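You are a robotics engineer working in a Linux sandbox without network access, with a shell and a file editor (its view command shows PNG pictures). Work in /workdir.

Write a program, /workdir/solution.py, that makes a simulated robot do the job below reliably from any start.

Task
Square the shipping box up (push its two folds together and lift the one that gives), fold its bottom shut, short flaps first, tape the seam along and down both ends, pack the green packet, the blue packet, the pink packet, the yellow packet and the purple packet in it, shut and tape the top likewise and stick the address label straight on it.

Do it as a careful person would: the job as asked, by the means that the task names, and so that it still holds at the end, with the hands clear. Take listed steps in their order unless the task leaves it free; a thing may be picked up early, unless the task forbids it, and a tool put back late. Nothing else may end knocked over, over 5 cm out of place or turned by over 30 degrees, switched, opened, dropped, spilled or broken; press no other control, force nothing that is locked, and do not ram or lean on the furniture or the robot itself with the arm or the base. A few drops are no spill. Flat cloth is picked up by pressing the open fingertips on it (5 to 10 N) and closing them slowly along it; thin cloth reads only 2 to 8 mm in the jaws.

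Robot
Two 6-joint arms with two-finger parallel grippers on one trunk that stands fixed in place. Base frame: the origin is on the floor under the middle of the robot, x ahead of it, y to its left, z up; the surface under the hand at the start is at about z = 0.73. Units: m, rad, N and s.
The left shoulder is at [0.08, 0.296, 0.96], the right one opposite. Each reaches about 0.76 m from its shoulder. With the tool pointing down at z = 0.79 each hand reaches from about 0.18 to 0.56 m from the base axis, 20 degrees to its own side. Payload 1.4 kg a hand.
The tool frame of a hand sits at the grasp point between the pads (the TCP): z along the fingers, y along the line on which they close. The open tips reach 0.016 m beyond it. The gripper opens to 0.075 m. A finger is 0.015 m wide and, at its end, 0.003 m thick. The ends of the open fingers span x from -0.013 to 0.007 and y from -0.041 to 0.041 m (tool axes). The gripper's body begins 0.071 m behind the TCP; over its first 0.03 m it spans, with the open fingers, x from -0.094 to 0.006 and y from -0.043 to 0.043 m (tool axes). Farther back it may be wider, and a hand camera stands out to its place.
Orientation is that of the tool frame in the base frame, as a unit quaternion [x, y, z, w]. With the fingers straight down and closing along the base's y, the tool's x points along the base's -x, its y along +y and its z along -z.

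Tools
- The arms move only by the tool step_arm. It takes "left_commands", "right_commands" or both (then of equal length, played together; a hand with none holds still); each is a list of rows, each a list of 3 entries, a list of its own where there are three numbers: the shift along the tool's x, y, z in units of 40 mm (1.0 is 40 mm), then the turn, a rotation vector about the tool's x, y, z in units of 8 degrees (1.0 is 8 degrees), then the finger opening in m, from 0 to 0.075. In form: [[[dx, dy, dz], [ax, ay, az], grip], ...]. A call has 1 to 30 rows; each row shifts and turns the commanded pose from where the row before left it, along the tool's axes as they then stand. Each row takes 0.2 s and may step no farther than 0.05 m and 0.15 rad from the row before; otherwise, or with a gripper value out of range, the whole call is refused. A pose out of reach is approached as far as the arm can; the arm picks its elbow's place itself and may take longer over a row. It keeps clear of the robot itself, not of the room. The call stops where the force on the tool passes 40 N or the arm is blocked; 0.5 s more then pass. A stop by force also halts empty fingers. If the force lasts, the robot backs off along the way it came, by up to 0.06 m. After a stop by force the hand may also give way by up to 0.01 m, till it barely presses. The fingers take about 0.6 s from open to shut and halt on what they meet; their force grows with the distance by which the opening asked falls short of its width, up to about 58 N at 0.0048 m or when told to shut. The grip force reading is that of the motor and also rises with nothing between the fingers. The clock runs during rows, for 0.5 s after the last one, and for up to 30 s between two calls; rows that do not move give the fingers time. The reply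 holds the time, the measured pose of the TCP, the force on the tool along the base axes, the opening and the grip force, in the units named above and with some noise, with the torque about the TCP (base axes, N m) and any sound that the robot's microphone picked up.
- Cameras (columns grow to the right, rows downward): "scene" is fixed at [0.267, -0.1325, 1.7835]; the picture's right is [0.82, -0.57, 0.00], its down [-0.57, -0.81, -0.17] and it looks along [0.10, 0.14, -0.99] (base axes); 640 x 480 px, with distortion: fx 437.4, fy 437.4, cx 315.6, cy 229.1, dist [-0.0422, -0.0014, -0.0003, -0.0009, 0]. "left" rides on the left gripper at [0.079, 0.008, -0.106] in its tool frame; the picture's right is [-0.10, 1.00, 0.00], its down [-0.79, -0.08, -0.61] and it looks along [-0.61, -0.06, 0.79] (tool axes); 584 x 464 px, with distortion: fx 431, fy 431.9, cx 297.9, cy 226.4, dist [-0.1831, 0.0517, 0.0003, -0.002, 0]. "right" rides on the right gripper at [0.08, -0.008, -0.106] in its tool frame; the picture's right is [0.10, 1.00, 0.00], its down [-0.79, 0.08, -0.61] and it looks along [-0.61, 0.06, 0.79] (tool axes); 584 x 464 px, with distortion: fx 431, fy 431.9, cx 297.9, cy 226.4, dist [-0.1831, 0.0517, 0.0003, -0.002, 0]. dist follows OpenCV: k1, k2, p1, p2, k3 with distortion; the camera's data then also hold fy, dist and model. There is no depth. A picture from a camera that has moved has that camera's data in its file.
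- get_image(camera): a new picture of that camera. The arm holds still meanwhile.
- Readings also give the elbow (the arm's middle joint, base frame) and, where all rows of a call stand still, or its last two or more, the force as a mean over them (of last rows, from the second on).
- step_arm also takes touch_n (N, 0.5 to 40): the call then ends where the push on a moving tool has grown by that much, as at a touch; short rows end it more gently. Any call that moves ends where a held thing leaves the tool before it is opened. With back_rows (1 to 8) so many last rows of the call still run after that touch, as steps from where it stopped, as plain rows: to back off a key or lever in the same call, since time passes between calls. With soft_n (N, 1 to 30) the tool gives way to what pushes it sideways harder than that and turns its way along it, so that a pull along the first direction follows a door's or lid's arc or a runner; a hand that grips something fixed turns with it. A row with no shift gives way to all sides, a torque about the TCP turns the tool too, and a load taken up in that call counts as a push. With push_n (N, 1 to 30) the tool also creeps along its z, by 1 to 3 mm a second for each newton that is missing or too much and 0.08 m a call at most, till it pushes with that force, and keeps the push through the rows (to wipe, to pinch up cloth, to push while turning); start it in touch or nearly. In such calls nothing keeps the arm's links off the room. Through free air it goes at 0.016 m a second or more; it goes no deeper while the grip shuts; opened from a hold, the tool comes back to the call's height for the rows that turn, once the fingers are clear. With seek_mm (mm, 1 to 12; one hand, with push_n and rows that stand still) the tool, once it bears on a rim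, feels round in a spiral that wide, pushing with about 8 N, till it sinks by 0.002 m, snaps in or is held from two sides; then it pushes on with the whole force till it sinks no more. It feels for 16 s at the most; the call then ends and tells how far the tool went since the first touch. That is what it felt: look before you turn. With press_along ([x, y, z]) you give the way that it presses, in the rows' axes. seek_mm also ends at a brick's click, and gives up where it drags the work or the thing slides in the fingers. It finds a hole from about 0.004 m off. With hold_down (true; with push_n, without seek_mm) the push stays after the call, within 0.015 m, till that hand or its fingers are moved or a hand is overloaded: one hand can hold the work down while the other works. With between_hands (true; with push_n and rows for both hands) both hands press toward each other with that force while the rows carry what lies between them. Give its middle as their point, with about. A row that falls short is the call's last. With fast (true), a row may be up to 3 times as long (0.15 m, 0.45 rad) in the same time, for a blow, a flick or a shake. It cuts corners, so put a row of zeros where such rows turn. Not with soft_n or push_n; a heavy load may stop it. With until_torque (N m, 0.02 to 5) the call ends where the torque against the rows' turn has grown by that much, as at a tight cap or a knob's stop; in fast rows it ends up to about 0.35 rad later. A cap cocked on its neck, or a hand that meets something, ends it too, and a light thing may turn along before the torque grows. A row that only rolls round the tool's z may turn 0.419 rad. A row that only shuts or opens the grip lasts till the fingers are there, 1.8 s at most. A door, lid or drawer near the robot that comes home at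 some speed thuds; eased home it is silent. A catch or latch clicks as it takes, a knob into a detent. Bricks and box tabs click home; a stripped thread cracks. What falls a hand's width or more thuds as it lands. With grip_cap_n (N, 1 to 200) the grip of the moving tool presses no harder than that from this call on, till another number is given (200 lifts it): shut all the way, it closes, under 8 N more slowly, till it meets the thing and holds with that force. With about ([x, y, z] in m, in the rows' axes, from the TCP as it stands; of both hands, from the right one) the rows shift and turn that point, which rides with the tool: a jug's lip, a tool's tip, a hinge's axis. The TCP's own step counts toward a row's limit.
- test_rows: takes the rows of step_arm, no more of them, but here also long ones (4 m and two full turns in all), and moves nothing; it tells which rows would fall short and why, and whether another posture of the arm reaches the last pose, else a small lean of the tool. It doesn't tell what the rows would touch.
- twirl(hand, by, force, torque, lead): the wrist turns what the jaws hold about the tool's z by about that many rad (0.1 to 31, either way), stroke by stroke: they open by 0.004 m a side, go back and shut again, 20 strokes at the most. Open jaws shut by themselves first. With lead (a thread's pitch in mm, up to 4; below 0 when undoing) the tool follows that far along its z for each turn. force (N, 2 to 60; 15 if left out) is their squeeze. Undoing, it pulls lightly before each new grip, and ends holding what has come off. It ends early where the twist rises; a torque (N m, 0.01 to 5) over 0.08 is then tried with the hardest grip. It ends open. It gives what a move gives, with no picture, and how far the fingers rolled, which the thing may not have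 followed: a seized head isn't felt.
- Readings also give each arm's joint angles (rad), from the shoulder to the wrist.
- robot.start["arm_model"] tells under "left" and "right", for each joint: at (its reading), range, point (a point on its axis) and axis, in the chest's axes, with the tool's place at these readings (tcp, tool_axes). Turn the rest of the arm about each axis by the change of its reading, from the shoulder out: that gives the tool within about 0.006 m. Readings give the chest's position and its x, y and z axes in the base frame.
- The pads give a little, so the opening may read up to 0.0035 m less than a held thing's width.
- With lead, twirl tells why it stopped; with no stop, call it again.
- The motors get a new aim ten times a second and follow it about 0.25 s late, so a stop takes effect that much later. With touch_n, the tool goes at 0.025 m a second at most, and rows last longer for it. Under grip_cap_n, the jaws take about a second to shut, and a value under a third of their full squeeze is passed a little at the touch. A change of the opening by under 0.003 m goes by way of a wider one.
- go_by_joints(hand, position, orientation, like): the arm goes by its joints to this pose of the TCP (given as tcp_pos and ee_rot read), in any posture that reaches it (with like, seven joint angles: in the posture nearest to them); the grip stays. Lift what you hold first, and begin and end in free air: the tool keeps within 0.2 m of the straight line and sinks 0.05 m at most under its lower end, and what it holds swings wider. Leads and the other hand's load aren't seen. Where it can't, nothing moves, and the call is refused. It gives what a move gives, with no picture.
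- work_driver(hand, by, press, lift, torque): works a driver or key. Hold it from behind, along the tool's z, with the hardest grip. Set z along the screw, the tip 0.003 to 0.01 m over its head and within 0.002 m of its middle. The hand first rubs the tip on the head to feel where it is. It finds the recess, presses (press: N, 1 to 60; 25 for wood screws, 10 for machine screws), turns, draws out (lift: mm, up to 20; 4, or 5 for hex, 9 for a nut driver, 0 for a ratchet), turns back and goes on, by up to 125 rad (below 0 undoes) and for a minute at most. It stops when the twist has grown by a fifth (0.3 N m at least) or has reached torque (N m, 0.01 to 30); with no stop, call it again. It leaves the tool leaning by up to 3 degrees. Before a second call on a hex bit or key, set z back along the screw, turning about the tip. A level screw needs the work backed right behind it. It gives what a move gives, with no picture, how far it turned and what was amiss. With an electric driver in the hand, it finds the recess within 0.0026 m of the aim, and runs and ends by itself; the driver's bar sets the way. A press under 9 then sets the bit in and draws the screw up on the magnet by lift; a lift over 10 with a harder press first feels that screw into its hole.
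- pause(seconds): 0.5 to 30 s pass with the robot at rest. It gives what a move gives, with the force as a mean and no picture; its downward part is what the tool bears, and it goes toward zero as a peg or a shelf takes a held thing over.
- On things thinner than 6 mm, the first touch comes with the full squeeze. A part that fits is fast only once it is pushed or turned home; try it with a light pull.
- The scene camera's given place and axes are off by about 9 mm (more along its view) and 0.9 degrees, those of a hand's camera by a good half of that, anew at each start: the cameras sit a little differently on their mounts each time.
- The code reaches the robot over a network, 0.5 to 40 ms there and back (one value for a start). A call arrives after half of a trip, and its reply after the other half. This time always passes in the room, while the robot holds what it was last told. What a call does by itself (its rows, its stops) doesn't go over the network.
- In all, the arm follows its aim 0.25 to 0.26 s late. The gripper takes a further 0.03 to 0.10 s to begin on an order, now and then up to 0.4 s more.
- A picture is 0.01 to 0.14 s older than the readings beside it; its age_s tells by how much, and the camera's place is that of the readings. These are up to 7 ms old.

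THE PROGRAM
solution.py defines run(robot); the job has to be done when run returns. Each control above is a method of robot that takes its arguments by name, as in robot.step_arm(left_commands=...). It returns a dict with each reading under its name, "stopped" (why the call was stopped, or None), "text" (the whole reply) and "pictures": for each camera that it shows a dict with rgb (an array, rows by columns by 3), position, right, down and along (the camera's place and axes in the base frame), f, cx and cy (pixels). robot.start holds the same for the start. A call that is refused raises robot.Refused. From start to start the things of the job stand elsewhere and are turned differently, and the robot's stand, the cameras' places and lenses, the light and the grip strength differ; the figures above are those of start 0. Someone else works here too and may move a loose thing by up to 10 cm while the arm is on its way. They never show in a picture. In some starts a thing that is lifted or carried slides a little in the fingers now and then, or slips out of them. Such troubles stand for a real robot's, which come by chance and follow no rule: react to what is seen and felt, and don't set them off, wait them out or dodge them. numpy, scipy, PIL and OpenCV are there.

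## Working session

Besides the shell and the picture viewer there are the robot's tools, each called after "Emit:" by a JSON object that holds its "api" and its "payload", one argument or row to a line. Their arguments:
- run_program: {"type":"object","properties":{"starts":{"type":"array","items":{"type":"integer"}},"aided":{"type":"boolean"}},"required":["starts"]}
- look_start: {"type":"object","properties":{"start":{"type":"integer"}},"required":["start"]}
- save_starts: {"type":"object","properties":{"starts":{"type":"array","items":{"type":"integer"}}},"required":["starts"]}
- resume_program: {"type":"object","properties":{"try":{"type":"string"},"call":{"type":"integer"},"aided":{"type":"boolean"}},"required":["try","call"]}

Start 0 reads:
clock: 0.0
left_tcp_pos: [0.3098, 0.2442, 1.0096]
left_ee_rot: [0.001, 1.0, 0.0, 0.001]
left_ft_force: [0.9, -0.1, -0.6]
left_moment: [-0.01, 0.0, 0.0]
left_finger_gap: 0.0749
left_finger_force: 0.1
left_joint angles: [0.188, 0.106, 0.0, 1.597, 1.438, 1.573, 0.187]
left_elbow: [0.1078, 0.2913, 1.222]
right_tcp_pos: [0.379, -0.4402, 0.9455]
right_ee_rot: [0.002, 1.0, -0.006, 0.002]
right_ft_force: [0.5, -0.6, -0.1]
right_moment: [0.03, -0.01, -0.02]
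right_finger_gap: 0.075
right_finger_force: 0.1
right_joint angles: [-0.365, 0.449, 0.0, 1.408, 1.274, 1.581, -0.361]
right_elbow: [0.1859, -0.3476, 1.196]
chest position: [-0.0001, -0.0001, 0.9602]
chest axes: [[1.0, 0.0, 0.0], [0.0, 1.0, 0.0], [0.0, 0.0, 1.0]]
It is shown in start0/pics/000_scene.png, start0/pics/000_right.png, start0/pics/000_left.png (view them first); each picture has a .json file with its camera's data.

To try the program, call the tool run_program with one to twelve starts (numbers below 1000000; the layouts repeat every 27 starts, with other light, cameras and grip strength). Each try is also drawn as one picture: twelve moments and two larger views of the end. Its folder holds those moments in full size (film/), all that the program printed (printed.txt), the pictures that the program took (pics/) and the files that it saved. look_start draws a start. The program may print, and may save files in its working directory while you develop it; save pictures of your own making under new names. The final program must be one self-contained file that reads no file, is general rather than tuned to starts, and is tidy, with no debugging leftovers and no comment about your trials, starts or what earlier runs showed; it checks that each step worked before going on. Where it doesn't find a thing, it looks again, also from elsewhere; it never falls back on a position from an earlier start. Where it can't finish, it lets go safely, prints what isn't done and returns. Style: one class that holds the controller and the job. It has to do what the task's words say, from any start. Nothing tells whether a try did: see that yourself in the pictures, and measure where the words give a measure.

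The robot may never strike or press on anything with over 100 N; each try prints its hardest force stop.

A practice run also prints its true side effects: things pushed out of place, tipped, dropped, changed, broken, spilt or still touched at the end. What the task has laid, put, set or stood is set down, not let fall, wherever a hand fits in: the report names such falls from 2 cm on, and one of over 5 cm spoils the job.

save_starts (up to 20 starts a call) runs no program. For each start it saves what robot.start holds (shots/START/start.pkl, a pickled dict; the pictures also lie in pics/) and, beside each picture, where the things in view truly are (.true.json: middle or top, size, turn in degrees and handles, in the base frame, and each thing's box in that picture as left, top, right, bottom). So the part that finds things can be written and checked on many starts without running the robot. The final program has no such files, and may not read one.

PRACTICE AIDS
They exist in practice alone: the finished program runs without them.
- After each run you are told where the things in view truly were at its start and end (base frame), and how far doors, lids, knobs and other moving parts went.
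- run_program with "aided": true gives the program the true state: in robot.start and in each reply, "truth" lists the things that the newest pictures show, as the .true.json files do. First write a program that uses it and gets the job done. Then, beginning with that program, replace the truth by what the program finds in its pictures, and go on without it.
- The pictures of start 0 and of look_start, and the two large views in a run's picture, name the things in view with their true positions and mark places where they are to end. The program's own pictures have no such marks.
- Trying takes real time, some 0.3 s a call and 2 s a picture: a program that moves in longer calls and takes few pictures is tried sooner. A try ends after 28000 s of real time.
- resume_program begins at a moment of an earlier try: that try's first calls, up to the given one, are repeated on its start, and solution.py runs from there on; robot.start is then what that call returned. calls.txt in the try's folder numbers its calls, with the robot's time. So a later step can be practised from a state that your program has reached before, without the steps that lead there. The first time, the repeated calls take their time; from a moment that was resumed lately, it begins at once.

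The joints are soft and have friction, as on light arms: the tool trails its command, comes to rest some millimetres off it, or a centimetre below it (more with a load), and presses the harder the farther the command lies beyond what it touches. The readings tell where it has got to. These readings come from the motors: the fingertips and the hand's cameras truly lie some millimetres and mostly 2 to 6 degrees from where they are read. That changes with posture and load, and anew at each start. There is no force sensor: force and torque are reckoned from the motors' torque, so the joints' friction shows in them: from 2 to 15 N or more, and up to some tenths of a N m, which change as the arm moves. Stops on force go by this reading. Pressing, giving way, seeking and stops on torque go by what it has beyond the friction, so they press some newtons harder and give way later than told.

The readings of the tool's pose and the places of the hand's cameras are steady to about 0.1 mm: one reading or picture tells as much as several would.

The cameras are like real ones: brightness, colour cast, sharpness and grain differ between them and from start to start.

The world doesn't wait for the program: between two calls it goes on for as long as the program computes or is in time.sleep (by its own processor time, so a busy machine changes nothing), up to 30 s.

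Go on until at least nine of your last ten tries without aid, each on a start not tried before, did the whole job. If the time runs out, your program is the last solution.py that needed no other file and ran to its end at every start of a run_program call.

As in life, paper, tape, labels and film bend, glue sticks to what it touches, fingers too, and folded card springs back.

```bash
cd /workdir; ls -laR . | head -50; cat start0/pics/*.json; nproc; free -g; python3 -V
```

```text
.:
total 16
drwxr-xr-x  4 agent agent 4096 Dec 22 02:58 .
drwxr-xr-x 22 root  root  4096 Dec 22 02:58 ..
drwxr-xr-x  2 agent agent 4096 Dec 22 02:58 pics
drwxr-xr-x  3 agent agent 4096 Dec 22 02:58 start0

./pics:
total 8
drwxr-xr-x 2 agent agent 4096 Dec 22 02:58 .
drwxr-xr-x 4 agent agent 4096 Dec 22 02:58 ..

./start0:
total 12
drwxr-xr-x 3 agent agent 4096 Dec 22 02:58 .
drwxr-xr-x 4 agent agent 4096 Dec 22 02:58 ..
drwxr-xr-x 2 agent agent 4096 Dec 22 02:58 pics

./start0/pics:
total 1100
drwxr-xr-x 2 agent agent   4096 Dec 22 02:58 .
drwxr-xr-x 3 agent agent   4096 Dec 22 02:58 ..
-rw-r--r-- 1 agent agent    273 Jan  1  1970 000_left.json
-rw-r--r-- 1 agent agent 331898 Jan  1  1970 000_left.png
-rw-r--r-- 1 agent agent    278 Jan  1  1970 000_right.json
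-rw-r--r-- 1 agent agent 331943 Jan  1  1970 000_right.png
-rw-r--r-- 1 agent agent    279 Jan  1  1970 000_scene.json
-rw-r--r-- 1 agent agent 432593 Jan  1  1970 000_scene.png
{"position": [0.2299, 0.2518, 1.116], "right": [0.0981, 0.9952, 0.0003], "down": [0.7862, -0.0777, 0.613], "along": [0.6101, -0.0599, -0.79], "f": 431.0, "cx": 297.9, "cy": 226.4, "fy": 431.9, "dist": [-0.1831, 0.0517, 0.0003, -0.002, 0], "model": "radial", "age_s": 0.018}{"position": [0.2977, -0.4452, 1.0522], "right": [-0.0942, 0.9954, -0.0136], "down": [0.7843, 0.0826, 0.6149], "along": [0.6133, 0.0473, -0.7884], "f": 431.0, "cx": 297.9, "cy": 226.4, "fy": 431.9, "dist": [-0.1831, 0.0517, 0.0003, -0.002, 0], "model": "radial", "age_s": 0.037}{"position": [0.267, -0.1325, 1.7835], "right": [0.8194, -0.5732, 0.0], "down": [-0.5651, -0.8078, -0.1678], "along": [0.0962, 0.1375, -0.9858], "f": 437.4, "cx": 315.6, "cy": 229.1, "fy": 437.4, "dist": [-0.0422, -0.0014, -0.0003, -0.0009, 0], "model": "radial", "age_s": 0.103}2
               total        used        free      shared  buff/cache   available
Mem:               3           0           3           0           0           3
Swap:              0           0           0
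Python 3.13.15
```

View /workdir/start0/pics/000_scene.png

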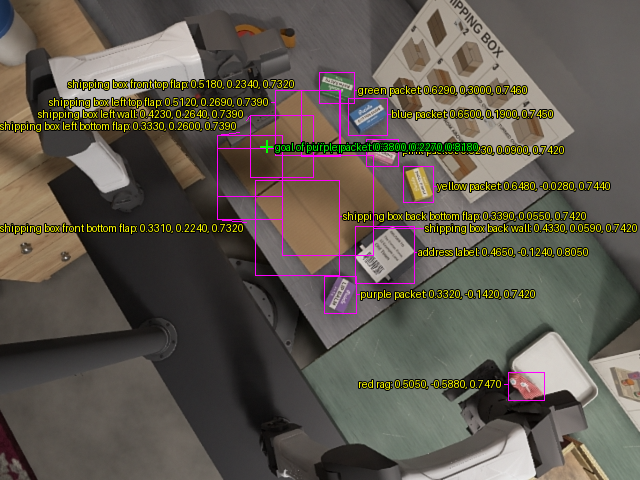

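View /workdir/start0/pics/000_left.png

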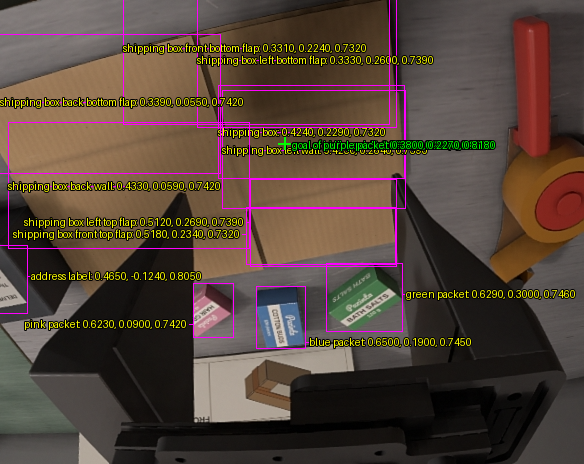

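View /workdir/start0/pics/000_right.png

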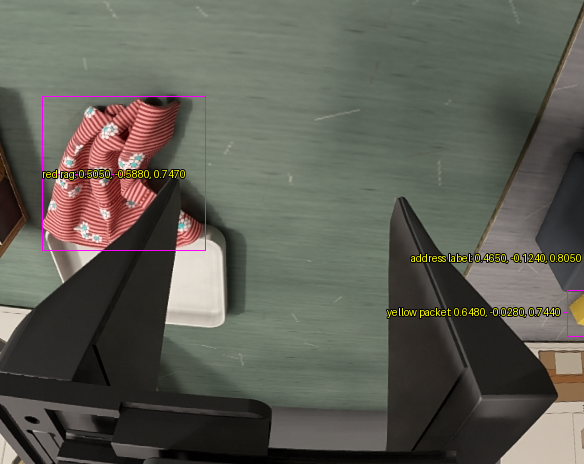

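Emit:
{"api": "save_starts", "payload": {
  "starts": [0,1,2,3,4,5,6,7,8,9,10,11,12,13,14,15,16,17,18,19]
}}

```text
shots/0: start.pkl, pics/000_scene.true.json, pics/000_right.true.json, pics/000_left.true.json
shots/1: start.pkl, pics/000_scene.true.json, pics/000_right.true.json, pics/000_left.true.json
shots/2: start.pkl, pics/000_scene.true.json, pics/000_right.true.json, pics/000_left.true.json
shots/3: start.pkl, pics/000_scene.true.json, pics/000_right.true.json, pics/000_left.true.json
shots/4: start.pkl, pics/000_scene.true.json, pics/000_right.true.json, pics/000_left.true.json
shots/5: start.pkl, pics/000_scene.true.json, pics/000_right.true.json, pics/000_left.true.json
shots/6: start.pkl, pics/000_scene.true.json, pics/000_right.true.json, pics/000_left.true.json
shots/7: start.pkl, pics/000_scene.true.json, pics/000_right.true.json, pics/000_left.true.json
shots/8: start.pkl, pics/000_scene.true.json, pics/000_right.true.json, pics/000_left.true.json
shots/9: start.pkl, pics/000_scene.true.json, pics/000_right.true.json, pics/000_left.true.json
shots/10: start.pkl, pics/000_scene.true.json, pics/000_right.true.json, pics/000_left.true.json
shots/11: start.pkl, pics/000_scene.true.json, pics/000_right.true.json, pics/000_left.true.json
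shots/12: start.pkl, pics/000_scene.true.json, pics/000_right.true.json, pics/000_left.true.json
shots/13: start.pkl, pics/000_scene.true.json, pics/000_right.true.json, pics/000_left.true.json
shots/14: start.pkl, pics/000_scene.true.json, pics/000_right.true.json, pics/000_left.true.json
shots/15: start.pkl, pics/000_scene.true.json, pics/000_right.true.json, pics/000_left.true.json
shots/16: start.pkl, pics/000_scene.true.json, pics/000_right.true.json, pics/000_left.true.json
shots/17: start.pkl, pics/000_scene.true.json, pics/000_right.true.json, pics/000_left.true.json
shots/18: start.pkl, pics/000_scene.true.json, pics/000_right.true.json, pics/000_left.true.json
shots/19: start.pkl, pics/000_scene.true.json, pics/000_right.true.json, pics/000_left.true.json
```

Emit:
{"api": "save_starts", "payload": {
  "starts": [20,21,22,23,24,25,26]
}}

```text
shots/20: start.pkl, pics/000_scene.true.json, pics/000_right.true.json, pics/000_left.true.json
shots/21: start.pkl, pics/000_scene.true.json, pics/000_right.true.json, pics/000_left.true.json
shots/22: start.pkl, pics/000_scene.true.json, pics/000_right.true.json, pics/000_left.true.json
shots/23: start.pkl, pics/000_scene.true.json, pics/000_right.true.json, pics/000_left.true.json
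shots/24: start.pkl, pics/000_scene.true.json, pics/000_right.true.json, pics/000_left.true.json
shots/25: start.pkl, pics/000_scene.true.json, pics/000_right.true.json, pics/000_left.true.json
shots/26: start.pkl, pics/000_scene.true.json, pics/000_right.true.json, pics/000_left.true.json
```

```bash
cd /workdir; ls -R shots/0; cat shots/0/pics/000_scene.true.json; echo; python3 -c "
import pickle,pprint
s=pickle.load(open('shots/0/start.pkl','rb'))
for k,v in s.items():
    if k=='pictures':
        for c,p in v.items(): print(c,{a:(b.shape if hasattr(b,'shape') and b.ndim==3 else b) for a,b in p.items()})
    else: print(k, v)
"; pip list 2>/dev/null
```

```text
shots/0:
pics
start.pkl

shots/0/pics:
000_left.json
000_left.png
000_left.true.json
000_right.json
000_right.png
000_right.true.json
000_scene.json
000_scene.png
000_scene.true.json
{"time_s": 0.0, "things": [{"name": "shipping box", "centre": [0.424, 0.229, 0.732], "size": [0.24, 0.101, 0.004], "yaw": -87.0, "tilt": 0, "foot_top_z": [0.73, 0.733]}, {"name": "green packet", "centre": [0.629, 0.3, 0.746], "size": [0.08, 0.05, 0.032], "yaw": 128.0, "tilt": 0, "foot_top_z": [0.73, 0.762], "box": [319, 72, 354, 103]}, {"name": "shipping box inside", "top": [0.38, 0.227, 0.818], "size": [0.228, 0.158], "yaw": -87.0}, {"name": "blue packet", "centre": [0.65, 0.19, 0.745], "size": [0.082, 0.052, 0.03], "yaw": -1.0, "tilt": 0, "foot_top_z": [0.73, 0.76], "box": [348, 98, 387, 135]}, {"name": "pink packet", "centre": [0.623, 0.09, 0.742], "size": [0.068, 0.044, 0.024], "yaw": -56.0, "tilt": 0, "foot_top_z": [0.73, 0.754], "box": [366, 139, 398, 166]}, {"name": "yellow packet", "centre": [0.648, -0.028, 0.744], "size": [0.075, 0.046, 0.028], "yaw": 73.0, "tilt": 0, "foot_top_z": [0.73, 0.758], "box": [403, 166, 433,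 202]}, {"name": "purple packet", "centre": [0.332, -0.142, 0.742], "size": [0.074, 0.05, 0.024], "yaw": -152.0, "tilt": 0, "foot_top_z": [0.73, 0.754], "box": [324, 276, 356, 313]}, {"name": "address label", "centre": [0.465, -0.124, 0.805], "size": [0.076, 0.114, 0.0], "yaw": -85.0, "tilt": 0, "foot_top_z": [0.804, 0.806], "box": [355, 226, 414, 283]}, {"name": "shipping box left bottom flap", "centre": [0.333, 0.26, 0.739], "handles": [[0.299, 0.23, 0.74]], "moves": "turns", "axis": [0.05, -1.0, 0.03], "pivot": [0.376, 0.262, 0.739], "now": 0.0, "shut_open": [90.0, 0.0], "box": [217, 135, 282, 196]}, {"name": "red rag", "centre": [0.505, -0.588, 0.747], "corners": [[0.44, -0.532, 0.731], [0.451, -0.609, 0.733], [0.564, -0.672, 0.731], [0.561, -0.517, 0.753]], "top_z": 0.763, "box": [508, 372, 544, 400]}, {"name": "shipping box front bottom flap", "centre": [0.331, 0.224, 0.732], "handles": [[0.294, 0.261, 0.732]], "moves": "turns", "axis": [-0.05, 1.0, 0.0], "pivot": [0.374, 0.227, 0.732], "now": 0.0, "shut_open": [90.0, 0.0], "box": [217, 148, 282, 219]}, {"name": "shipping box left wall", "centre": [0.423, 0.264, 0.739], "moves": "turns", "axis": [-1.0, -0.05, 0.0], "pivot": [0.427, 0.179, 0.74], "now": 2.0, "shut_open": [90.0, 0.0], "box": [250, 115, 313, 177]}, {"name": "shipping box back bottom flap", "centre": [0.339, 0.055, 0.742], "handles": [[0.307, 0.014, 0.742]], "moves": "turns", "axis": [0.05, -1.0, 0.0], "pivot": [0.383, 0.057, 0.742], "now": 0.0, "shut_open": [90.0, 0.0], "box": [255, 180, 339, 275]}, {"name": "shipping box left top flap", "centre": [0.512, 0.269, 0.739], "handles": [[0.547, 0.271, 0.739]], "moves": "turns", "axis": [-0.05, 1.0, -0.03], "pivot": [0.469, 0.267, 0.739], "now": 0.0, "shut_open": [90.0, 0.0], "box": [275, 90, 339, 155]}, {"name":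 "shipping box front top flap", "centre": [0.518, 0.234, 0.732], "handles": [[0.553, 0.236, 0.732]], "moves": "turns", "axis": [0.05, -1.0, 0.0], "pivot": [0.475, 0.232, 0.732], "now": 0.0, "shut_open": [90.0, 0.0], "box": [301, 90, 340, 156]}, {"name": "shipping box back wall", "centre": [0.433, 0.059, 0.742], "moves": "turns", "axis": [-1.0, -0.05, 0.0], "pivot": [0.439, -0.06, 0.74], "now": 178.0, "shut_open": [90.0, 0.0], "box": [282, 155, 373, 255]}]}
stopped None
text clock: 0.0
left_tcp_pos: [0.3098, 0.2442, 1.0096]
left_ee_rot: [0.001, 1.0, 0.0, 0.001]
left_ft_force: [0.9, -0.1, -0.6]
left_moment: [-0.01, 0.0, 0.0]
left_finger_gap: 0.0749
left_finger_force: 0.1
left_joint angles: [0.188, 0.106, 0.0, 1.597, 1.438, 1.573, 0.187]
left_elbow: [0.1078, 0.2913, 1.222]
right_tcp_pos: [0.379, -0.4402, 0.9455]
right_ee_rot: [0.002, 1.0, -0.006, 0.002]
right_ft_force: [0.5, -0.6, -0.1]
right_moment: [0.03, -0.01, -0.02]
right_finger_gap: 0.075
right_finger_force: 0.1
right_joint angles: [-0.365, 0.449, 0.0, 1.408, 1.274, 1.581, -0.361]
right_elbow: [0.1859, -0.3476, 1.196]
chest position: [-0.0001, -0.0001, 0.9602]
chest axes: [[1.0, 0.0, 0.0], [0.0, 1.0, 0.0], [0.0, 0.0, 1.0]]
clock 0.0
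left_tcp_pos [0.3098, 0.2442, 1.0096]
left_ee_rot [0.001, 1.0, 0.0, 0.001]
left_ft_force [0.9, -0.1, -0.6]
left_moment [-0.01, 0.0, 0.0]
left_finger_gap 0.0749
left_finger_force 0.1
left_joint angles [0.188, 0.106, 0.0, 1.597, 1.438, 1.573, 0.187]
left_elbow [0.1078, 0.2913, 1.222]
right_tcp_pos [0.379, -0.4402, 0.9455]
right_ee_rot [0.002, 1.0, -0.006, 0.002]
right_ft_force [0.5, -0.6, -0.1]
right_moment [0.03, -0.01, -0.02]
right_finger_gap 0.075
right_finger_force 0.1
right_joint angles [-0.365, 0.449, 0.0, 1.408, 1.274, 1.581, -0.361]
right_elbow [0.1859, -0.3476, 1.196]
chest position [-0.0001, -0.0001, 0.9602]
chest axes [[1.0, 0.0, 0.0], [0.0, 1.0, 0.0], [0.0, 0.0, 1.0]]
scene {'position': array([ 0.267 , -0.1325,  1.7835]), 'right': array([ 0.8194, -0.5732,  0.    ]), 'down': array([-0.5651, -0.8078, -0.1678]), 'along': array([ 0.0962,  0.1375, -0.9858]), 'f': 437.4, 'cx': 315.6, 'cy': 229.1, 'fy': 437.4, 'dist': array([-0.0422, -0.0014, -0.0003, -0.0009,  0.    ]), 'model': 'radial', 'age_s': 0.103, 'rgb': (480, 640, 3)}
right {'position': array([ 0.2977, -0.4452,  1.0522]), 'right': array([-0.0942,  0.9954, -0.0136]), 'down': array([0.7843, 0.0826, 0.6149]), 'along': array([ 0.6133,  0.0473, -0.7884]), 'f': 431.0, 'cx': 297.9, 'cy': 226.4, 'fy': 431.9, 'dist': array([-0.1831,  0.0517,  0.0003, -0.002 ,  0.    ]), 'model': 'radial', 'age_s': 0.037, 'rgb': (464, 584, 3)}
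left {'position': array([0.2299, 0.2518, 1.116 ]), 'right': array([9.810e-02, 9.952e-01, 3.000e-04]), 'down': array([ 0.7862, -0.0777,  0.613 ]), 'along': array([ 0.6101, -0.0599, -0.79  ]), 'f': 431.0, 'cx': 297.9, 'cy': 226.4, 'fy': 431.9, 'dist': array([-0.1831,  0.0517,  0.0003, -0.002 ,  0.    ]), 'model': 'radial', 'age_s': 0.018, 'rgb': (464, 584, 3)}
arm_model {'left': {'at': [0.18797, 0.10577, 0.0, 1.5961, 1.43763, 1.57167, 0.18675], 'range': [[-2.58309, 3.01942], [-1.53589, 2.05949], [0.0, 0.0], [0.03491, 3.05433], [-1.53589, 1.53589], [0.03491, 3.10669], [-2.05949, 2.05949]], 'point': [[0.06, 0.3, -0.0409], [0.0796, 0.2962, 0.0], [0.0796, 0.2962, 0.0], [0.107, 0.291, 0.2625], [0.3533, 0.2442, 0.29], [0.3923, 0.2368, 0.2161], [0.3536, 0.2442, 0.1807]], 'axis': [[0.0, 0.0, -1.0], [0.1869, 0.9824, 0.0], [0.0, 0.0, 0.0], [0.1869, 0.9824, 0.0], [0.1869, 0.9824, 0.0], [0.9824, -0.1869, 0.0021], [-0.0023, -0.0005, 1.0]], 'slides': [False, False, False, False, False, False, False], 'tcp': [0.3099, 0.2443, 0.0496], 'tool_axes': [[-1.0, 0.0012, -0.0023], [0.0012, 1.0, 0.0005], [0.0023, 0.0005, -1.0]]}, 'right': {'at': [-0.36495, 0.4489, 0.0, 1.40813, 1.27426, 1.58092, -0.36128], 'range': [[-2.58309, 3.01942], [-1.53589, 2.05949], [0.0, 0.0], [0.03491, 3.05433], [-1.53589, 1.53589], [0.03491, 3.10669], [-2.05949, 2.05949]], 'point': [[0.06, -0.3, -0.0409], [0.0787, -0.3071, 0.0], [0.0787, -0.3071, 0.0], [0.1857, -0.348, 0.2378], [0.4211, -0.4379, 0.2262], [0.4587, -0.4523, 0.1526], [0.422, -0.4387, 0.1169]], 'axis': [[0.0, 0.0, 1.0], [0.3569, 0.9342, 0.0], [0.0, 0.0, 0.0], [0.3569, 0.9342, 0.0], [0.3569, 0.9342, 0.0], [-0.9341, 0.3569, -0.0102], [0.0059, -0.013, -0.9999]], 'slides': [False, False, False, False, False, False, False], 'tcp': [0.3788, -0.4402, -0.0143], 'tool_axes':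 [[-1.0, 0.0037, -0.0059], [0.0038, 0.9999, -0.013], [0.0059, -0.013, -0.9999]]}}
```

```bash
cd /workdir; cat shots/0/pics/000_left.true.json; echo; cat shots/0/pics/000_right.true.json; echo; python3 -m pip list 2>/dev/null; python3 -c "import cv2,scipy,numpy;print(cv2.__version__,scipy.__version__,numpy.__version__)"; python3 -c "import matplotlib"; python3 -c "import mujoco"; which gcc g++
mkdir -p v; python3 -c "
from PIL import Image
import numpy as np
for g in range(3):
    ims=[Image.open(f'shots/{i}/pics/000_scene.png').convert('RGB') for i in range(g*9,g*9+9)]
    W=Image.new('RGB',(1920,1440))
    for k,im in enumerate(ims): W.paste(im,((k%3)*640,(k//3)*480))
    W.save(f'v/scenes{g}.png')
"
```

```text
{"time_s": 0.0, "things": [{"name": "shipping box", "centre": [0.424, 0.229, 0.732], "size": [0.24, 0.101, 0.004], "yaw": -87.0, "tilt": 0, "foot_top_z": [0.73, 0.733], "box": [218, 85, 404, 178]}, {"name": "green packet", "centre": [0.629, 0.3, 0.746], "size": [0.08, 0.05, 0.032], "yaw": 128.0, "tilt": 0, "foot_top_z": [0.73, 0.762], "box": [326, 263, 402, 331]}, {"name": "shipping box inside", "top": [0.38, 0.227, 0.818], "size": [0.228, 0.158], "yaw": -87.0}, {"name": "blue packet", "centre": [0.65, 0.19, 0.745], "size": [0.082, 0.052, 0.03], "yaw": -1.0, "tilt": 0, "foot_top_z": [0.73, 0.76], "box": [256, 286, 305, 348]}, {"name": "pink packet", "centre": [0.623, 0.09, 0.742], "size": [0.068, 0.044, 0.024], "yaw": -56.0, "tilt": 0, "foot_top_z": [0.73, 0.754], "box": [193, 283, 233, 337]}, {"name": "yellow packet", "centre": [0.648, -0.028, 0.744], "size": [0.075, 0.046, 0.028], "yaw": 73.0, "tilt": 0, "foot_top_z": [0.73, 0.758]}, {"name": "purple packet", "centre": [0.332, -0.142, 0.742], "size": [0.074, 0.05, 0.024], "yaw": -152.0, "tilt": 0, "foot_top_z":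 [0.73, 0.754]}, {"name": "address label", "centre": [0.465, -0.124, 0.805], "size": [0.076, 0.114, 0.0], "yaw": -85.0, "tilt": 0, "foot_top_z": [0.804, 0.806], "box": [-19, 245, 27, 313]}, {"name": "shipping box left bottom flap", "centre": [0.333, 0.26, 0.739], "handles": [[0.299, 0.23, 0.74]], "moves": "turns", "axis": [0.05, -1.0, 0.03], "pivot": [0.376, 0.262, 0.739], "now": 0.0, "shut_open": [90.0, 0.0], "box": [197, -1, 396, 127]}, {"name": "red rag", "centre": [0.505, -0.588, 0.747], "corners": [[0.44, -0.532, 0.731], [0.451, -0.609, 0.733], [0.564, -0.672, 0.731], [0.561, -0.517, 0.753]], "top_z": 0.763}, {"name": "shipping box front bottom flap", "centre": [0.331, 0.224, 0.732], "handles": [[0.294, 0.261, 0.732]], "moves": "turns", "axis": [-0.05, 1.0, 0.0], "pivot": [0.374, 0.227, 0.732], "now": 0.0, "shut_open": [90.0, 0.0], "box": [123, -6, 389, 124]}, {"name": "shipping box left wall", "centre": [0.423, 0.264, 0.739], "moves": "turns", "axis": [-1.0, -0.05, 0.0], "pivot": [0.427, 0.179, 0.74], "now": 2.0, "shut_open": [90.0, 0.0], "box": [222, 90, 405, 208]}, {"name": "shipping box back bottom flap", "centre": [0.339, 0.055, 0.742], "handles": [[0.307, 0.014, 0.742]], "moves": "turns", "axis": [0.05, -1.0, 0.0], "pivot": [0.383, 0.057, 0.742], "now": 0.0, "shut_open": [90.0, 0.0], "box": [-19, 34, 220, 173]}, {"name": "shipping box left top flap", "centre": [0.512, 0.269, 0.739], "handles": [[0.547, 0.271, 0.739]], "moves": "turns", "axis": [-0.05, 1.0, -0.03], "pivot": [0.469, 0.267, 0.739], "now": 0.0, "shut_open": [90.0, 0.0], "box": [250, 179, 396, 266]}, {"name": "shipping box front top flap", "centre": [0.518, 0.234, 0.732], "handles": [[0.553, 0.236, 0.732]], "moves": "turns", "axis": [0.05, -1.0, 0.0], "pivot": [0.475, 0.232, 0.732], "now": 0.0, "shut_open":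 [90.0, 0.0], "box": [246, 207, 395, 264]}, {"name": "shipping box back wall", "centre": [0.433, 0.059, 0.742], "moves": "turns", "axis": [-1.0, -0.05, 0.0], "pivot": [0.439, -0.06, 0.74], "now": 178.0, "shut_open": [90.0, 0.0], "box": [8, 122, 249, 248]}]}
{"time_s": 0.0, "things": [{"name": "shipping box", "centre": [0.424, 0.229, 0.732], "size": [0.24, 0.101, 0.004], "yaw": -87.0, "tilt": 0, "foot_top_z": [0.73, 0.733]}, {"name": "green packet", "centre": [0.629, 0.3, 0.746], "size": [0.08, 0.05, 0.032], "yaw": 128.0, "tilt": 0, "foot_top_z": [0.73, 0.762]}, {"name": "shipping box inside", "top": [0.38, 0.227, 0.818], "size": [0.228, 0.158], "yaw": -87.0}, {"name": "blue packet", "centre": [0.65, 0.19, 0.745], "size": [0.082, 0.052, 0.03], "yaw": -1.0, "tilt": 0, "foot_top_z": [0.73, 0.76]}, {"name": "pink packet", "centre": [0.623, 0.09, 0.742], "size": [0.068, 0.044, 0.024], "yaw": -56.0, "tilt": 0, "foot_top_z": [0.73, 0.754]}, {"name": "yellow packet", "centre": [0.648, -0.028, 0.744], "size": [0.075, 0.046, 0.028], "yaw": 73.0, "tilt": 0, "foot_top_z": [0.73, 0.758], "box": [567, 290, 611, 336]}, {"name": "purple packet", "centre": [0.332, -0.142, 0.742], "size": [0.074, 0.05, 0.024], "yaw": -152.0, "tilt": 0, "foot_top_z": [0.73, 0.754]}, {"name": "address label", "centre": [0.465, -0.124, 0.805], "size": [0.076, 0.114, 0.0], "yaw": -85.0, "tilt": 0, "foot_top_z": [0.804, 0.806], "box": [595, 248, 612, 274]}, {"name": "shipping box left bottom flap", "centre": [0.333, 0.26, 0.739], "handles": [[0.299, 0.23, 0.74]], "moves": "turns", "axis": [0.05, -1.0, 0.03], "pivot": [0.376, 0.262, 0.739], "now": 0.0, "shut_open": [90.0, 0.0]}, {"name": "red rag", "centre": [0.505, -0.588, 0.747], "corners": [[0.44, -0.532, 0.731], [0.451, -0.609, 0.733], [0.564, -0.672, 0.731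], [0.561, -0.517, 0.753]], "top_z": 0.763, "box": [42, 96, 205, 250]}, {"name": "shipping box front bottom flap", "centre": [0.331, 0.224, 0.732], "handles": [[0.294, 0.261, 0.732]], "moves": "turns", "axis": [-0.05, 1.0, 0.0], "pivot": [0.374, 0.227, 0.732], "now": 0.0, "shut_open": [90.0, 0.0]}, {"name": "shipping box left wall", "centre": [0.423, 0.264, 0.739], "moves": "turns", "axis": [-1.0, -0.05, 0.0], "pivot": [0.427, 0.179, 0.74], "now": 2.0, "shut_open": [90.0, 0.0]}, {"name": "shipping box back bottom flap", "centre": [0.339, 0.055, 0.742], "handles": [[0.307, 0.014, 0.742]], "moves": "turns", "axis": [0.05, -1.0, 0.0], "pivot": [0.383, 0.057, 0.742], "now": 0.0, "shut_open": [90.0, 0.0]}, {"name": "shipping box left top flap", "centre": [0.512, 0.269, 0.739], "handles": [[0.547, 0.271, 0.739]], "moves": "turns", "axis": [-0.05, 1.0, -0.03], "pivot": [0.469, 0.267, 0.739], "now": 0.0, "shut_open": [90.0, 0.0]}, {"name": "shipping box front top flap", "centre": [0.518, 0.234, 0.732], "handles": [[0.553, 0.236, 0.732]], "moves": "turns", "axis": [0.05, -1.0, 0.0], "pivot": [0.475, 0.232, 0.732], "now": 0.0, "shut_open": [90.0, 0.0]}, {"name": "shipping box back wall", "centre": [0.433, 0.059, 0.742], "moves": "turns", "axis": [-1.0, -0.05, 0.0], "pivot": [0.439, -0.06, 0.74], "now": 178.0, "shut_open": [90.0, 0.0]}]}
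4.12.0 1.16.1 2.3.5Traceback (most recent call last):
  File "<string>", line 1, in <module>
    import matplotlib
ModuleNotFoundError: No module named 'matplotlib'
which: no gcc in (/usr/local/sbin:/usr/local/bin:/usr/sbin:/usr/bin:/sbin:/bin)
which: no g++ in (/usr/local/sbin:/usr/local/bin:/usr/sbin:/usr/bin:/sbin:/bin)
```

View /workdir/v/scenes0.png

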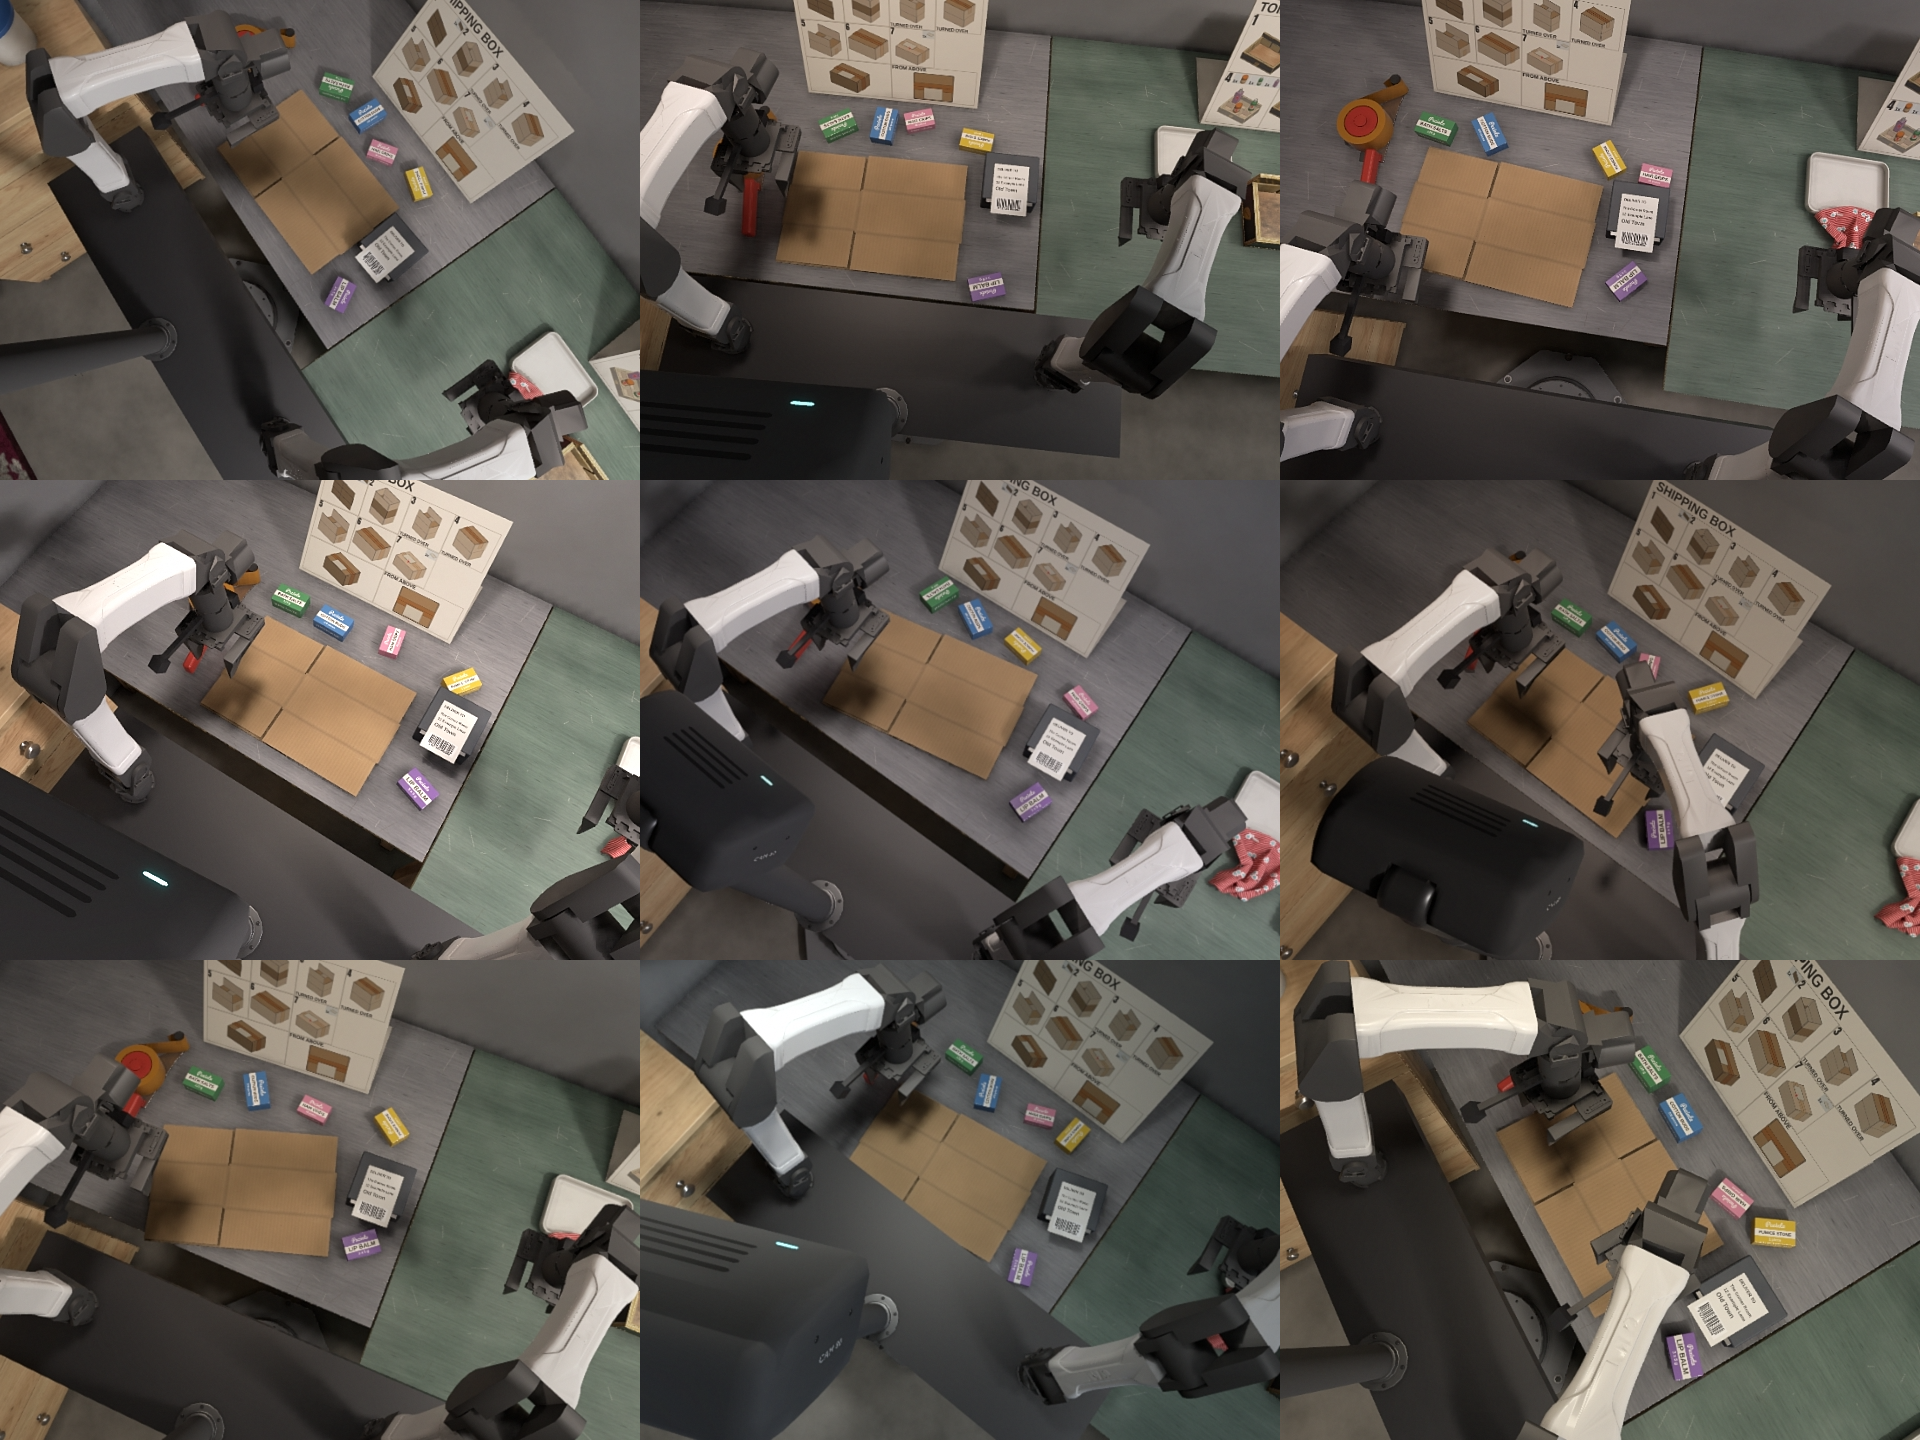

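```bash
cd /workdir; python3 -c "
import json,pickle,numpy as np
names=set()
for i in range(27):
    T={}
    for c in ['scene','left','right']:
        for t in json.load(open(f'shots/{i}/pics/000_{c}.true.json'))['things']:
            T[t['name']]=t; names.add(t['name'])
    s=pickle.load(open(f'shots/{i}/start.pkl','rb'))
    def f(n):
        t=T.get(n)
        return '%s %.3f %.3f %4.0f'%(n[:3],t['centre'][0],t['centre'][1],t['yaw']) if t else n[:3]+' none'
    print(i,f('shipping box'),T['shipping box']['size'],T['shipping box']['centre'][2],'|',*[f(n+' packet') for n in ['green','blue','pink','yellow','purple']],f('address label'), [ (n,T[n]['centre'],T[n].get('yaw')) for n in T if 'tape' in n])
print(names)
for i in range(27):
    s=pickle.load(open(f'shots/{i}/start.pkl','rb'))
    print(i,s['left_tcp_pos'],s['right_tcp_pos'],s['chest position'],s['pictures']['scene']['position'],s['pictures']['scene']['f'],s['pictures']['left']['f'])
"
```

```text
0 shi 0.424 0.229  -87 [0.24, 0.101, 0.004] 0.732 | gre 0.629 0.300  128 blu 0.650 0.190   -1 pin 0.623 0.090  -56 yel 0.648 -0.028   73 pur 0.332 -0.142 -152 add 0.465 -0.124  -85 []
1 shi 0.365 0.185  -90 [0.24, 0.101, 0.004] 0.732 | gre 0.570 0.216  122 blu 0.581 0.106   -4 pin 0.605 0.025  -71 yel 0.564 -0.117   83 pur 0.222 -0.171  108 add 0.430 -0.200  -90 [('red tape gun', [0.424, 0.409, 0.759], 10.0)]
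2 shi 0.492 0.249  -95 [0.24, 0.101, 0.004] 0.732 | gre 0.677 0.343 -101 blu 0.683 0.221 -145 pin 0.641 -0.158  -95 yel 0.664 -0.052   37 pur 0.403 -0.128  137 add 0.516 -0.130  -89 []
3 shi 0.415 0.235  -90 [0.24, 0.101, 0.004] 0.732 | gre 0.610 0.320  -87 blu 0.610 0.200  -92 pin 0.637 0.057   10 yel 0.623 -0.127  -37 pur 0.359 -0.153 -110 add 0.480 -0.150  -90 []
4 shi 0.439 0.210  -80 [0.24, 0.101, 0.004] 0.732 | gre 0.658 0.253  162 blu 0.655 0.146 -121 pin 0.618 -0.164 -109 yel 0.660 0.017   78 pur 0.365 -0.197  -20 add 0.474 -0.183  -85 []
5 shi 0.365 0.284  -92 [0.24, 0.101, 0.004] 0.732 | gre 0.569 0.377  -91 blu 0.578 0.259 -104 pin 0.561 0.163   22 yel 0.583 0.020  -36 pur 0.284 -0.057   39 add 0.413 -0.098  -90 []
6 shi 0.383 0.223  -73 [0.24, 0.101, 0.004] 0.732 | gre 0.602 0.330  -92 blu 0.631 0.206 -148 pin 0.639 0.064  -95 yel 0.666 -0.114   53 pur 0.388 -0.148  -52 add 0.487 -0.142  -88 []
7 shi 0.285 0.190  -83 [0.24, 0.101, 0.004] 0.732 | gre 0.548 0.239  -90 blu 0.507 0.136   25 pin 0.536 0.002  -68 yel 0.542 -0.089  175 pur 0.220 -0.175 -158 add 0.372 -0.186  -72 []
8 shi 0.415 0.185  -90 [0.24, 0.101, 0.004] 0.732 | gre 0.610 0.270  -87 blu 0.610 0.150  -92 pin 0.610 -0.036  108 yel 0.642 -0.129  -35 pur 0.383 -0.235 -109 add 0.480 -0.200  -90 []
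9 shi 0.415 0.185  -90 [0.24, 0.101, 0.004] 0.732 | gre 0.610 0.270  -87 blu 0.610 0.150  -92 pin 0.654 0.033   -7 yel 0.651 -0.132  -78 pur 0.391 -0.200   75 add 0.480 -0.200  -90 []
10 shi 0.448 0.154  -89 [0.24, 0.101, 0.004] 0.732 | gre 0.727 0.265  171 blu 0.646 0.144   86 pin 0.761 -0.199   50 yel 0.658 -0.013 -122 pur 0.479 -0.190 -159 add 0.579 -0.197  -87 []
11 shi 0.415 0.185  -90 [0.24, 0.101, 0.004] 0.732 | gre 0.610 0.270  -87 blu 0.605 0.171   12 pin 0.659 0.053   68 yel 0.380 -0.230  103 pur 0.277 -0.244 -110 add 0.480 -0.200  -90 [('red tape gun', [0.474, 0.409, 0.759], 10.0)]
12 shi 0.465 0.185  -90 [0.24, 0.101, 0.004] 0.732 | gre 0.660 0.270  -87 blu 0.660 0.150  -92 pin 0.657 0.038  -86 yel 0.682 -0.055  171 pur 0.360 -0.159 -142 add 0.530 -0.200  -90 [('red tape gun', [0.524, 0.409, 0.759], 10.0)]
13 shi 0.415 0.285  -90 [0.24, 0.101, 0.004] 0.732 | gre 0.610 0.370  -87 blu 0.610 0.250  -92 pin 0.635 0.131  154 yel 0.625 0.037  -66 pur 0.335 -0.147   44 add 0.480 -0.100  -90 []
14 shi 0.354 0.183  -72 [0.24, 0.101, 0.004] 0.732 | gre 0.623 0.262  -87 blu 0.589 0.130  -75 pin 0.640 -0.029   82 yel 0.651 -0.133   69 pur 0.366 -0.186 -109 add 0.490 -0.170 -102 []
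15 shi 0.420 0.202  -99 [0.24, 0.101, 0.004] 0.732 | gre 0.635 0.268   25 blu 0.629 0.129   30 pin 0.591 0.007  114 yel 0.634 -0.102   44 pur 0.354 -0.127   68 add 0.475 -0.186  -85 []
16 shi 0.415 0.235  -90 [0.24, 0.101, 0.004] 0.732 | gre 0.610 0.320  -87 blu 0.610 0.200  -92 pin 0.633 0.083  -59 yel 0.649 -0.114 -131 pur 0.293 -0.139   33 add 0.480 -0.150  -90 []
17 shi 0.467 0.214 -103 [0.24, 0.101, 0.004] 0.732 | gre 0.677 0.261   17 blu 0.694 0.149 -117 pin 0.646 0.041  -80 yel 0.668 -0.068 -148 pur 0.394 -0.186   33 add 0.507 -0.175  -81 []
18 shi 0.415 0.235  -90 [0.24, 0.101, 0.004] 0.732 | gre 0.610 0.320  -87 blu 0.652 0.022 -179 pin 0.645 0.102   34 yel 0.632 -0.137 -128 pur 0.324 -0.164 -134 add 0.480 -0.150  -90 []
19 shi 0.413 0.243  -82 [0.24, 0.101, 0.004] 0.732 | gre 0.695 0.371  -80 blu 0.690 0.160   -1 pin 0.636 0.059  -27 yel 0.664 -0.052  -24 pur 0.412 -0.116   56 add 0.518 -0.101  -88 []
20 shi 0.465 0.235  -90 [0.24, 0.101, 0.004] 0.732 | gre 0.691 0.310  -61 blu 0.679 0.186  -25 pin 0.657 0.088  -86 yel 0.694 -0.023 -129 pur 0.368 -0.111 -108 add 0.530 -0.150  -90 []
21 shi 0.371 0.285  -90 [0.24, 0.101, 0.004] 0.732 | gre 0.580 0.377  -16 blu 0.568 0.235  173 pin 0.600 0.140 -133 yel 0.485 -0.073  112 pur 0.245 -0.098  101 add 0.339 -0.076  -89 [('red tape gun', [0.41, 0.532, 0.759], 15.0)]
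22 shi 0.411 0.156  -83 [0.24, 0.101, 0.004] 0.732 | gre 0.679 0.279  -82 blu 0.686 0.167 -100 pin 0.671 0.071   -2 yel 0.703 -0.078  161 pur 0.421 -0.203  -27 add 0.523 -0.191  -96 []
23 shi 0.378 0.262  -83 [0.24, 0.101, 0.004] 0.732 | gre 0.573 0.345  -95 blu 0.613 0.163  -99 pin 0.611 0.053 -127 yel 0.560 -0.042   11 pur 0.256 -0.107   31 add 0.430 -0.150  -90 [('red tape gun', [0.471, 0.47, 0.759], -2.0)]
24 shi 0.421 0.274  -79 [0.24, 0.101, 0.004] 0.732 | gre 0.663 0.337  -76 blu 0.651 0.215 -156 pin 0.697 -0.019   49 yel 0.677 0.115  107 pur 0.387 -0.095   50 add 0.523 -0.092  -91 []
25 shi 0.364 0.192  -74 [0.24, 0.101, 0.004] 0.732 | gre 0.609 0.263  -98 blu 0.646 0.142  -87 pin 0.639 0.046  -15 yel 0.631 -0.150 -139 pur 0.351 -0.196 -110 add 0.458 -0.169  -91 []
26 shi 0.415 0.185  -90 [0.24, 0.101, 0.004] 0.732 | gre 0.610 0.270  -87 blu 0.625 0.159    3 pin 0.607 0.050  109 yel 0.648 -0.100   85 pur 0.373 -0.187  156 add 0.480 -0.200  -90 []
{'shipping box back bottom flap', 'pink packet', 'shipping box right bottom flap', 'shipping box left bottom flap', 'shipping box back wall', 'address label', 'shipping box', 'white rag tray', 'shipping box right wall', 'yellow packet', 'shipping box front bottom flap', 'shipping box left wall', 'label feeder', 'shipping box back top flap', 'shipping box front top flap', 'red tape gun', 'shipping box left top flap', 'shipping box inside', 'red rag', 'green packet', 'purple packet', 'blue packet'}
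0 [0.3098, 0.2442, 1.0096] [0.379, -0.4402, 0.9455] [-0.0001, -0.0001, 0.9602] [ 0.267  -0.1325  1.7835] 437.4 431.0
1 [0.3126, 0.2444, 0.992] [0.2902, -0.4205, 0.9797] [0.0002, 0.0001, 0.96] [ 0.0563 -0.1111  1.7848] 478.0 431.0
2 [0.2882, 0.2688, 0.9451] [0.3732, -0.4506, 0.9451] [0.0001, -0.0, 0.9599] [ 0.2573 -0.0727  1.8011] 505.9 431.0
3 [0.3143, 0.2846, 0.9455] [0.3771, -0.4439, 0.9444] [0.0001, 0.0, 0.9599] [ 0.0598 -0.1004  1.744 ] 492.1 431.0
4 [0.3188, 0.2346, 0.9904] [0.2883, -0.4222, 0.9744] [-0.0001, -0.0001, 0.9599] [-8.0000e-04 -2.4350e-01  2.0337e+00] 637.9 431.0
5 [0.2745, 0.2823, 1.0189] [0.2725, 0.0186, 0.947] [-0.0001, 0.0, 0.9599] [-0.0213 -0.1209  1.9786] 637.9 431.0
6 [0.2919, 0.262, 1.0165] [0.3766, -0.445, 0.9462] [0.0, 0.0002, 0.9601] [ 0.2165 -0.1098  1.8058] 495.2 431.0
7 [0.3067, 0.2494, 0.9451] [0.3722, -0.4527, 0.9462] [0.0, -0.0001, 0.9599] [ 0.0806 -0.1053  1.7531] 456.5 431.0
8 [0.3433, 0.1929, 0.9461] [0.324, -0.0749, 0.9467] [-0.0, -0.0001, 0.9601] [ 0.2884 -0.1167  1.7199] 535.7 431.0
9 [0.3074, 0.2494, 1.0195] [0.3266, -0.0704, 0.9462] [0.0, -0.0001, 0.96] [0.3159 0.1078 1.7209] 502.5 431.0
10 [0.3247, 0.2283, 0.9462] [0.2824, -0.4404, 0.9798] [-0.0, -0.0, 0.9599] [ 0.3077 -0.0346  1.7937] 488.9 431.0
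11 [0.2325, 0.4944, 1.0087] [0.3601, -0.4724, 0.9445] [-0.0001, 0.0, 0.9601] [ 0.1833 -0.0771  1.8298] 514.4 431.0
12 [0.363, 0.2825, 0.9454] [0.2893, -0.4245, 0.9694] [0.0, -0.0, 0.9599] [ 0.3191 -0.1428  1.7953] 500.0 431.0
13 [0.2963, 0.2623, 1.0246] [0.3932, -0.4093, 0.9452] [0.0001, -0.0001, 0.9601] [ 0.2584 -0.157   1.8018] 425.2 431.0
14 [0.3426, 0.188, 0.9665] [0.2892, -0.4273, 0.9801] [-0.0001, -0.0, 0.9599] [ 0.1472 -0.1332  1.8008] 494.9 431.0
15 [0.3203, 0.2319, 0.9702] [0.3692, -0.4628, 0.9448] [-0.0001, 0.0, 0.96] [ 0.1655 -0.2945  1.7389] 603.0 431.0
16 [0.278, 0.2801, 1.0192] [0.3788, -0.4391, 0.9489] [0.0001, -0.0, 0.9599] [ 0.1821 -0.2111  1.7958] 500.1 431.0
17 [0.3024, 0.2548, 0.9653] [0.3707, -0.4641, 0.946] [-0.0001, 0.0001, 0.9598] [ 0.261  -0.2917  1.7589] 556.2 431.0
18 [0.3122, 0.2414, 1.0112] [0.3724, -0.4523, 0.9467] [0.0002, -0.0001, 0.96] [ 0.0475 -0.156   1.7568] 480.3 431.0
19 [0.3011, 0.3014, 0.9446] [0.3794, -0.4386, 0.9446] [0.0001, -0.0, 0.9599] [ 0.1031 -0.0925  2.143 ] 637.9 431.0
20 [0.3207, 0.2264, 0.9455] [0.2982, -0.4037, 0.9653] [0.0, -0.0, 0.96] [ 0.3066 -0.232   1.7783] 387.5 431.0
21 [0.3395, 0.3595, 0.9458] [0.3113, -0.3627, 0.9449] [-0.0001, -0.0, 0.9601] [ 0.1596 -0.0946  1.7765] 441.9 431.0
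22 [0.2925, 0.16, 1.0189] [0.36, -0.4802, 0.9467] [-0.0001, 0.0, 0.9599] [ 0.2017 -0.1996  1.7745] 454.0 431.0
23 [0.3205, 0.3535, 0.9454] [0.3052, -0.3871, 0.9674] [0.0, -0.0, 0.9602] [ 0.0318 -0.1093  1.7405] 467.0 431.0
24 [0.2843, 0.2723, 1.0248] [0.3839, -0.4223, 0.9453] [-0.0002, -0.0003, 0.9601] [ 0.2244 -0.1873  1.7948] 417.5 431.0
25 [0.2899, 0.1682, 0.9857] [0.2891, -0.4203, 0.9746] [0.0001, -0.0003, 0.96] [ 0.2866 -0.2857  1.7292] 576.5 431.0
26 [0.3318, 0.2143, 0.9825] [0.3631, -0.4666, 0.9449] [-0.0001, -0.0002, 0.9601] [ 0.1222 -0.236   1.7401] 515.4 431.0
```

Emit:
{"api": "look_start", "payload": {
  "start": 2
}}

```text
clock: 0.0
left_tcp_pos: [0.2882, 0.2688, 0.9451]
left_ee_rot: [0.0, 1.0, -0.004, 0.002]
left_ft_force: [-0.9, 0.5, -0.1]
left_moment: [0.0, -0.03, 0.0]
left_finger_gap: 0.0749
left_finger_force: 0.0
left_joint angles: [0.11, 0.014, 0.0, 1.95, 1.175, 1.564, 0.112]
left_elbow: [0.0852, 0.2981, 1.2211]
right_tcp_pos: [0.3732, -0.4506, 0.9451]
right_ee_rot: [0.002, 1.0, -0.008, 0.004]
right_ft_force: [-0.8, 0.5, 0.3]
right_moment: [0.0, 0.01, 0.01]
right_finger_gap: 0.0749
right_finger_force: 0.0
right_joint angles: [-0.394, 0.442, 0.0, 1.421, 1.267, 1.583, -0.391]
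right_elbow: [0.1846, -0.3469, 1.1975]
chest position: [0.0001, -0.0, 0.9599]
chest axes: [[1.0, 0.0004, 0.0], [-0.0004, 1.0, 0.0], [0.0, 0.0, 1.0]]
pictures: runs/003_start2/pics/000_scene.png, runs/003_start2/pics/000_right.png, runs/003_start2/pics/000_left.png
```

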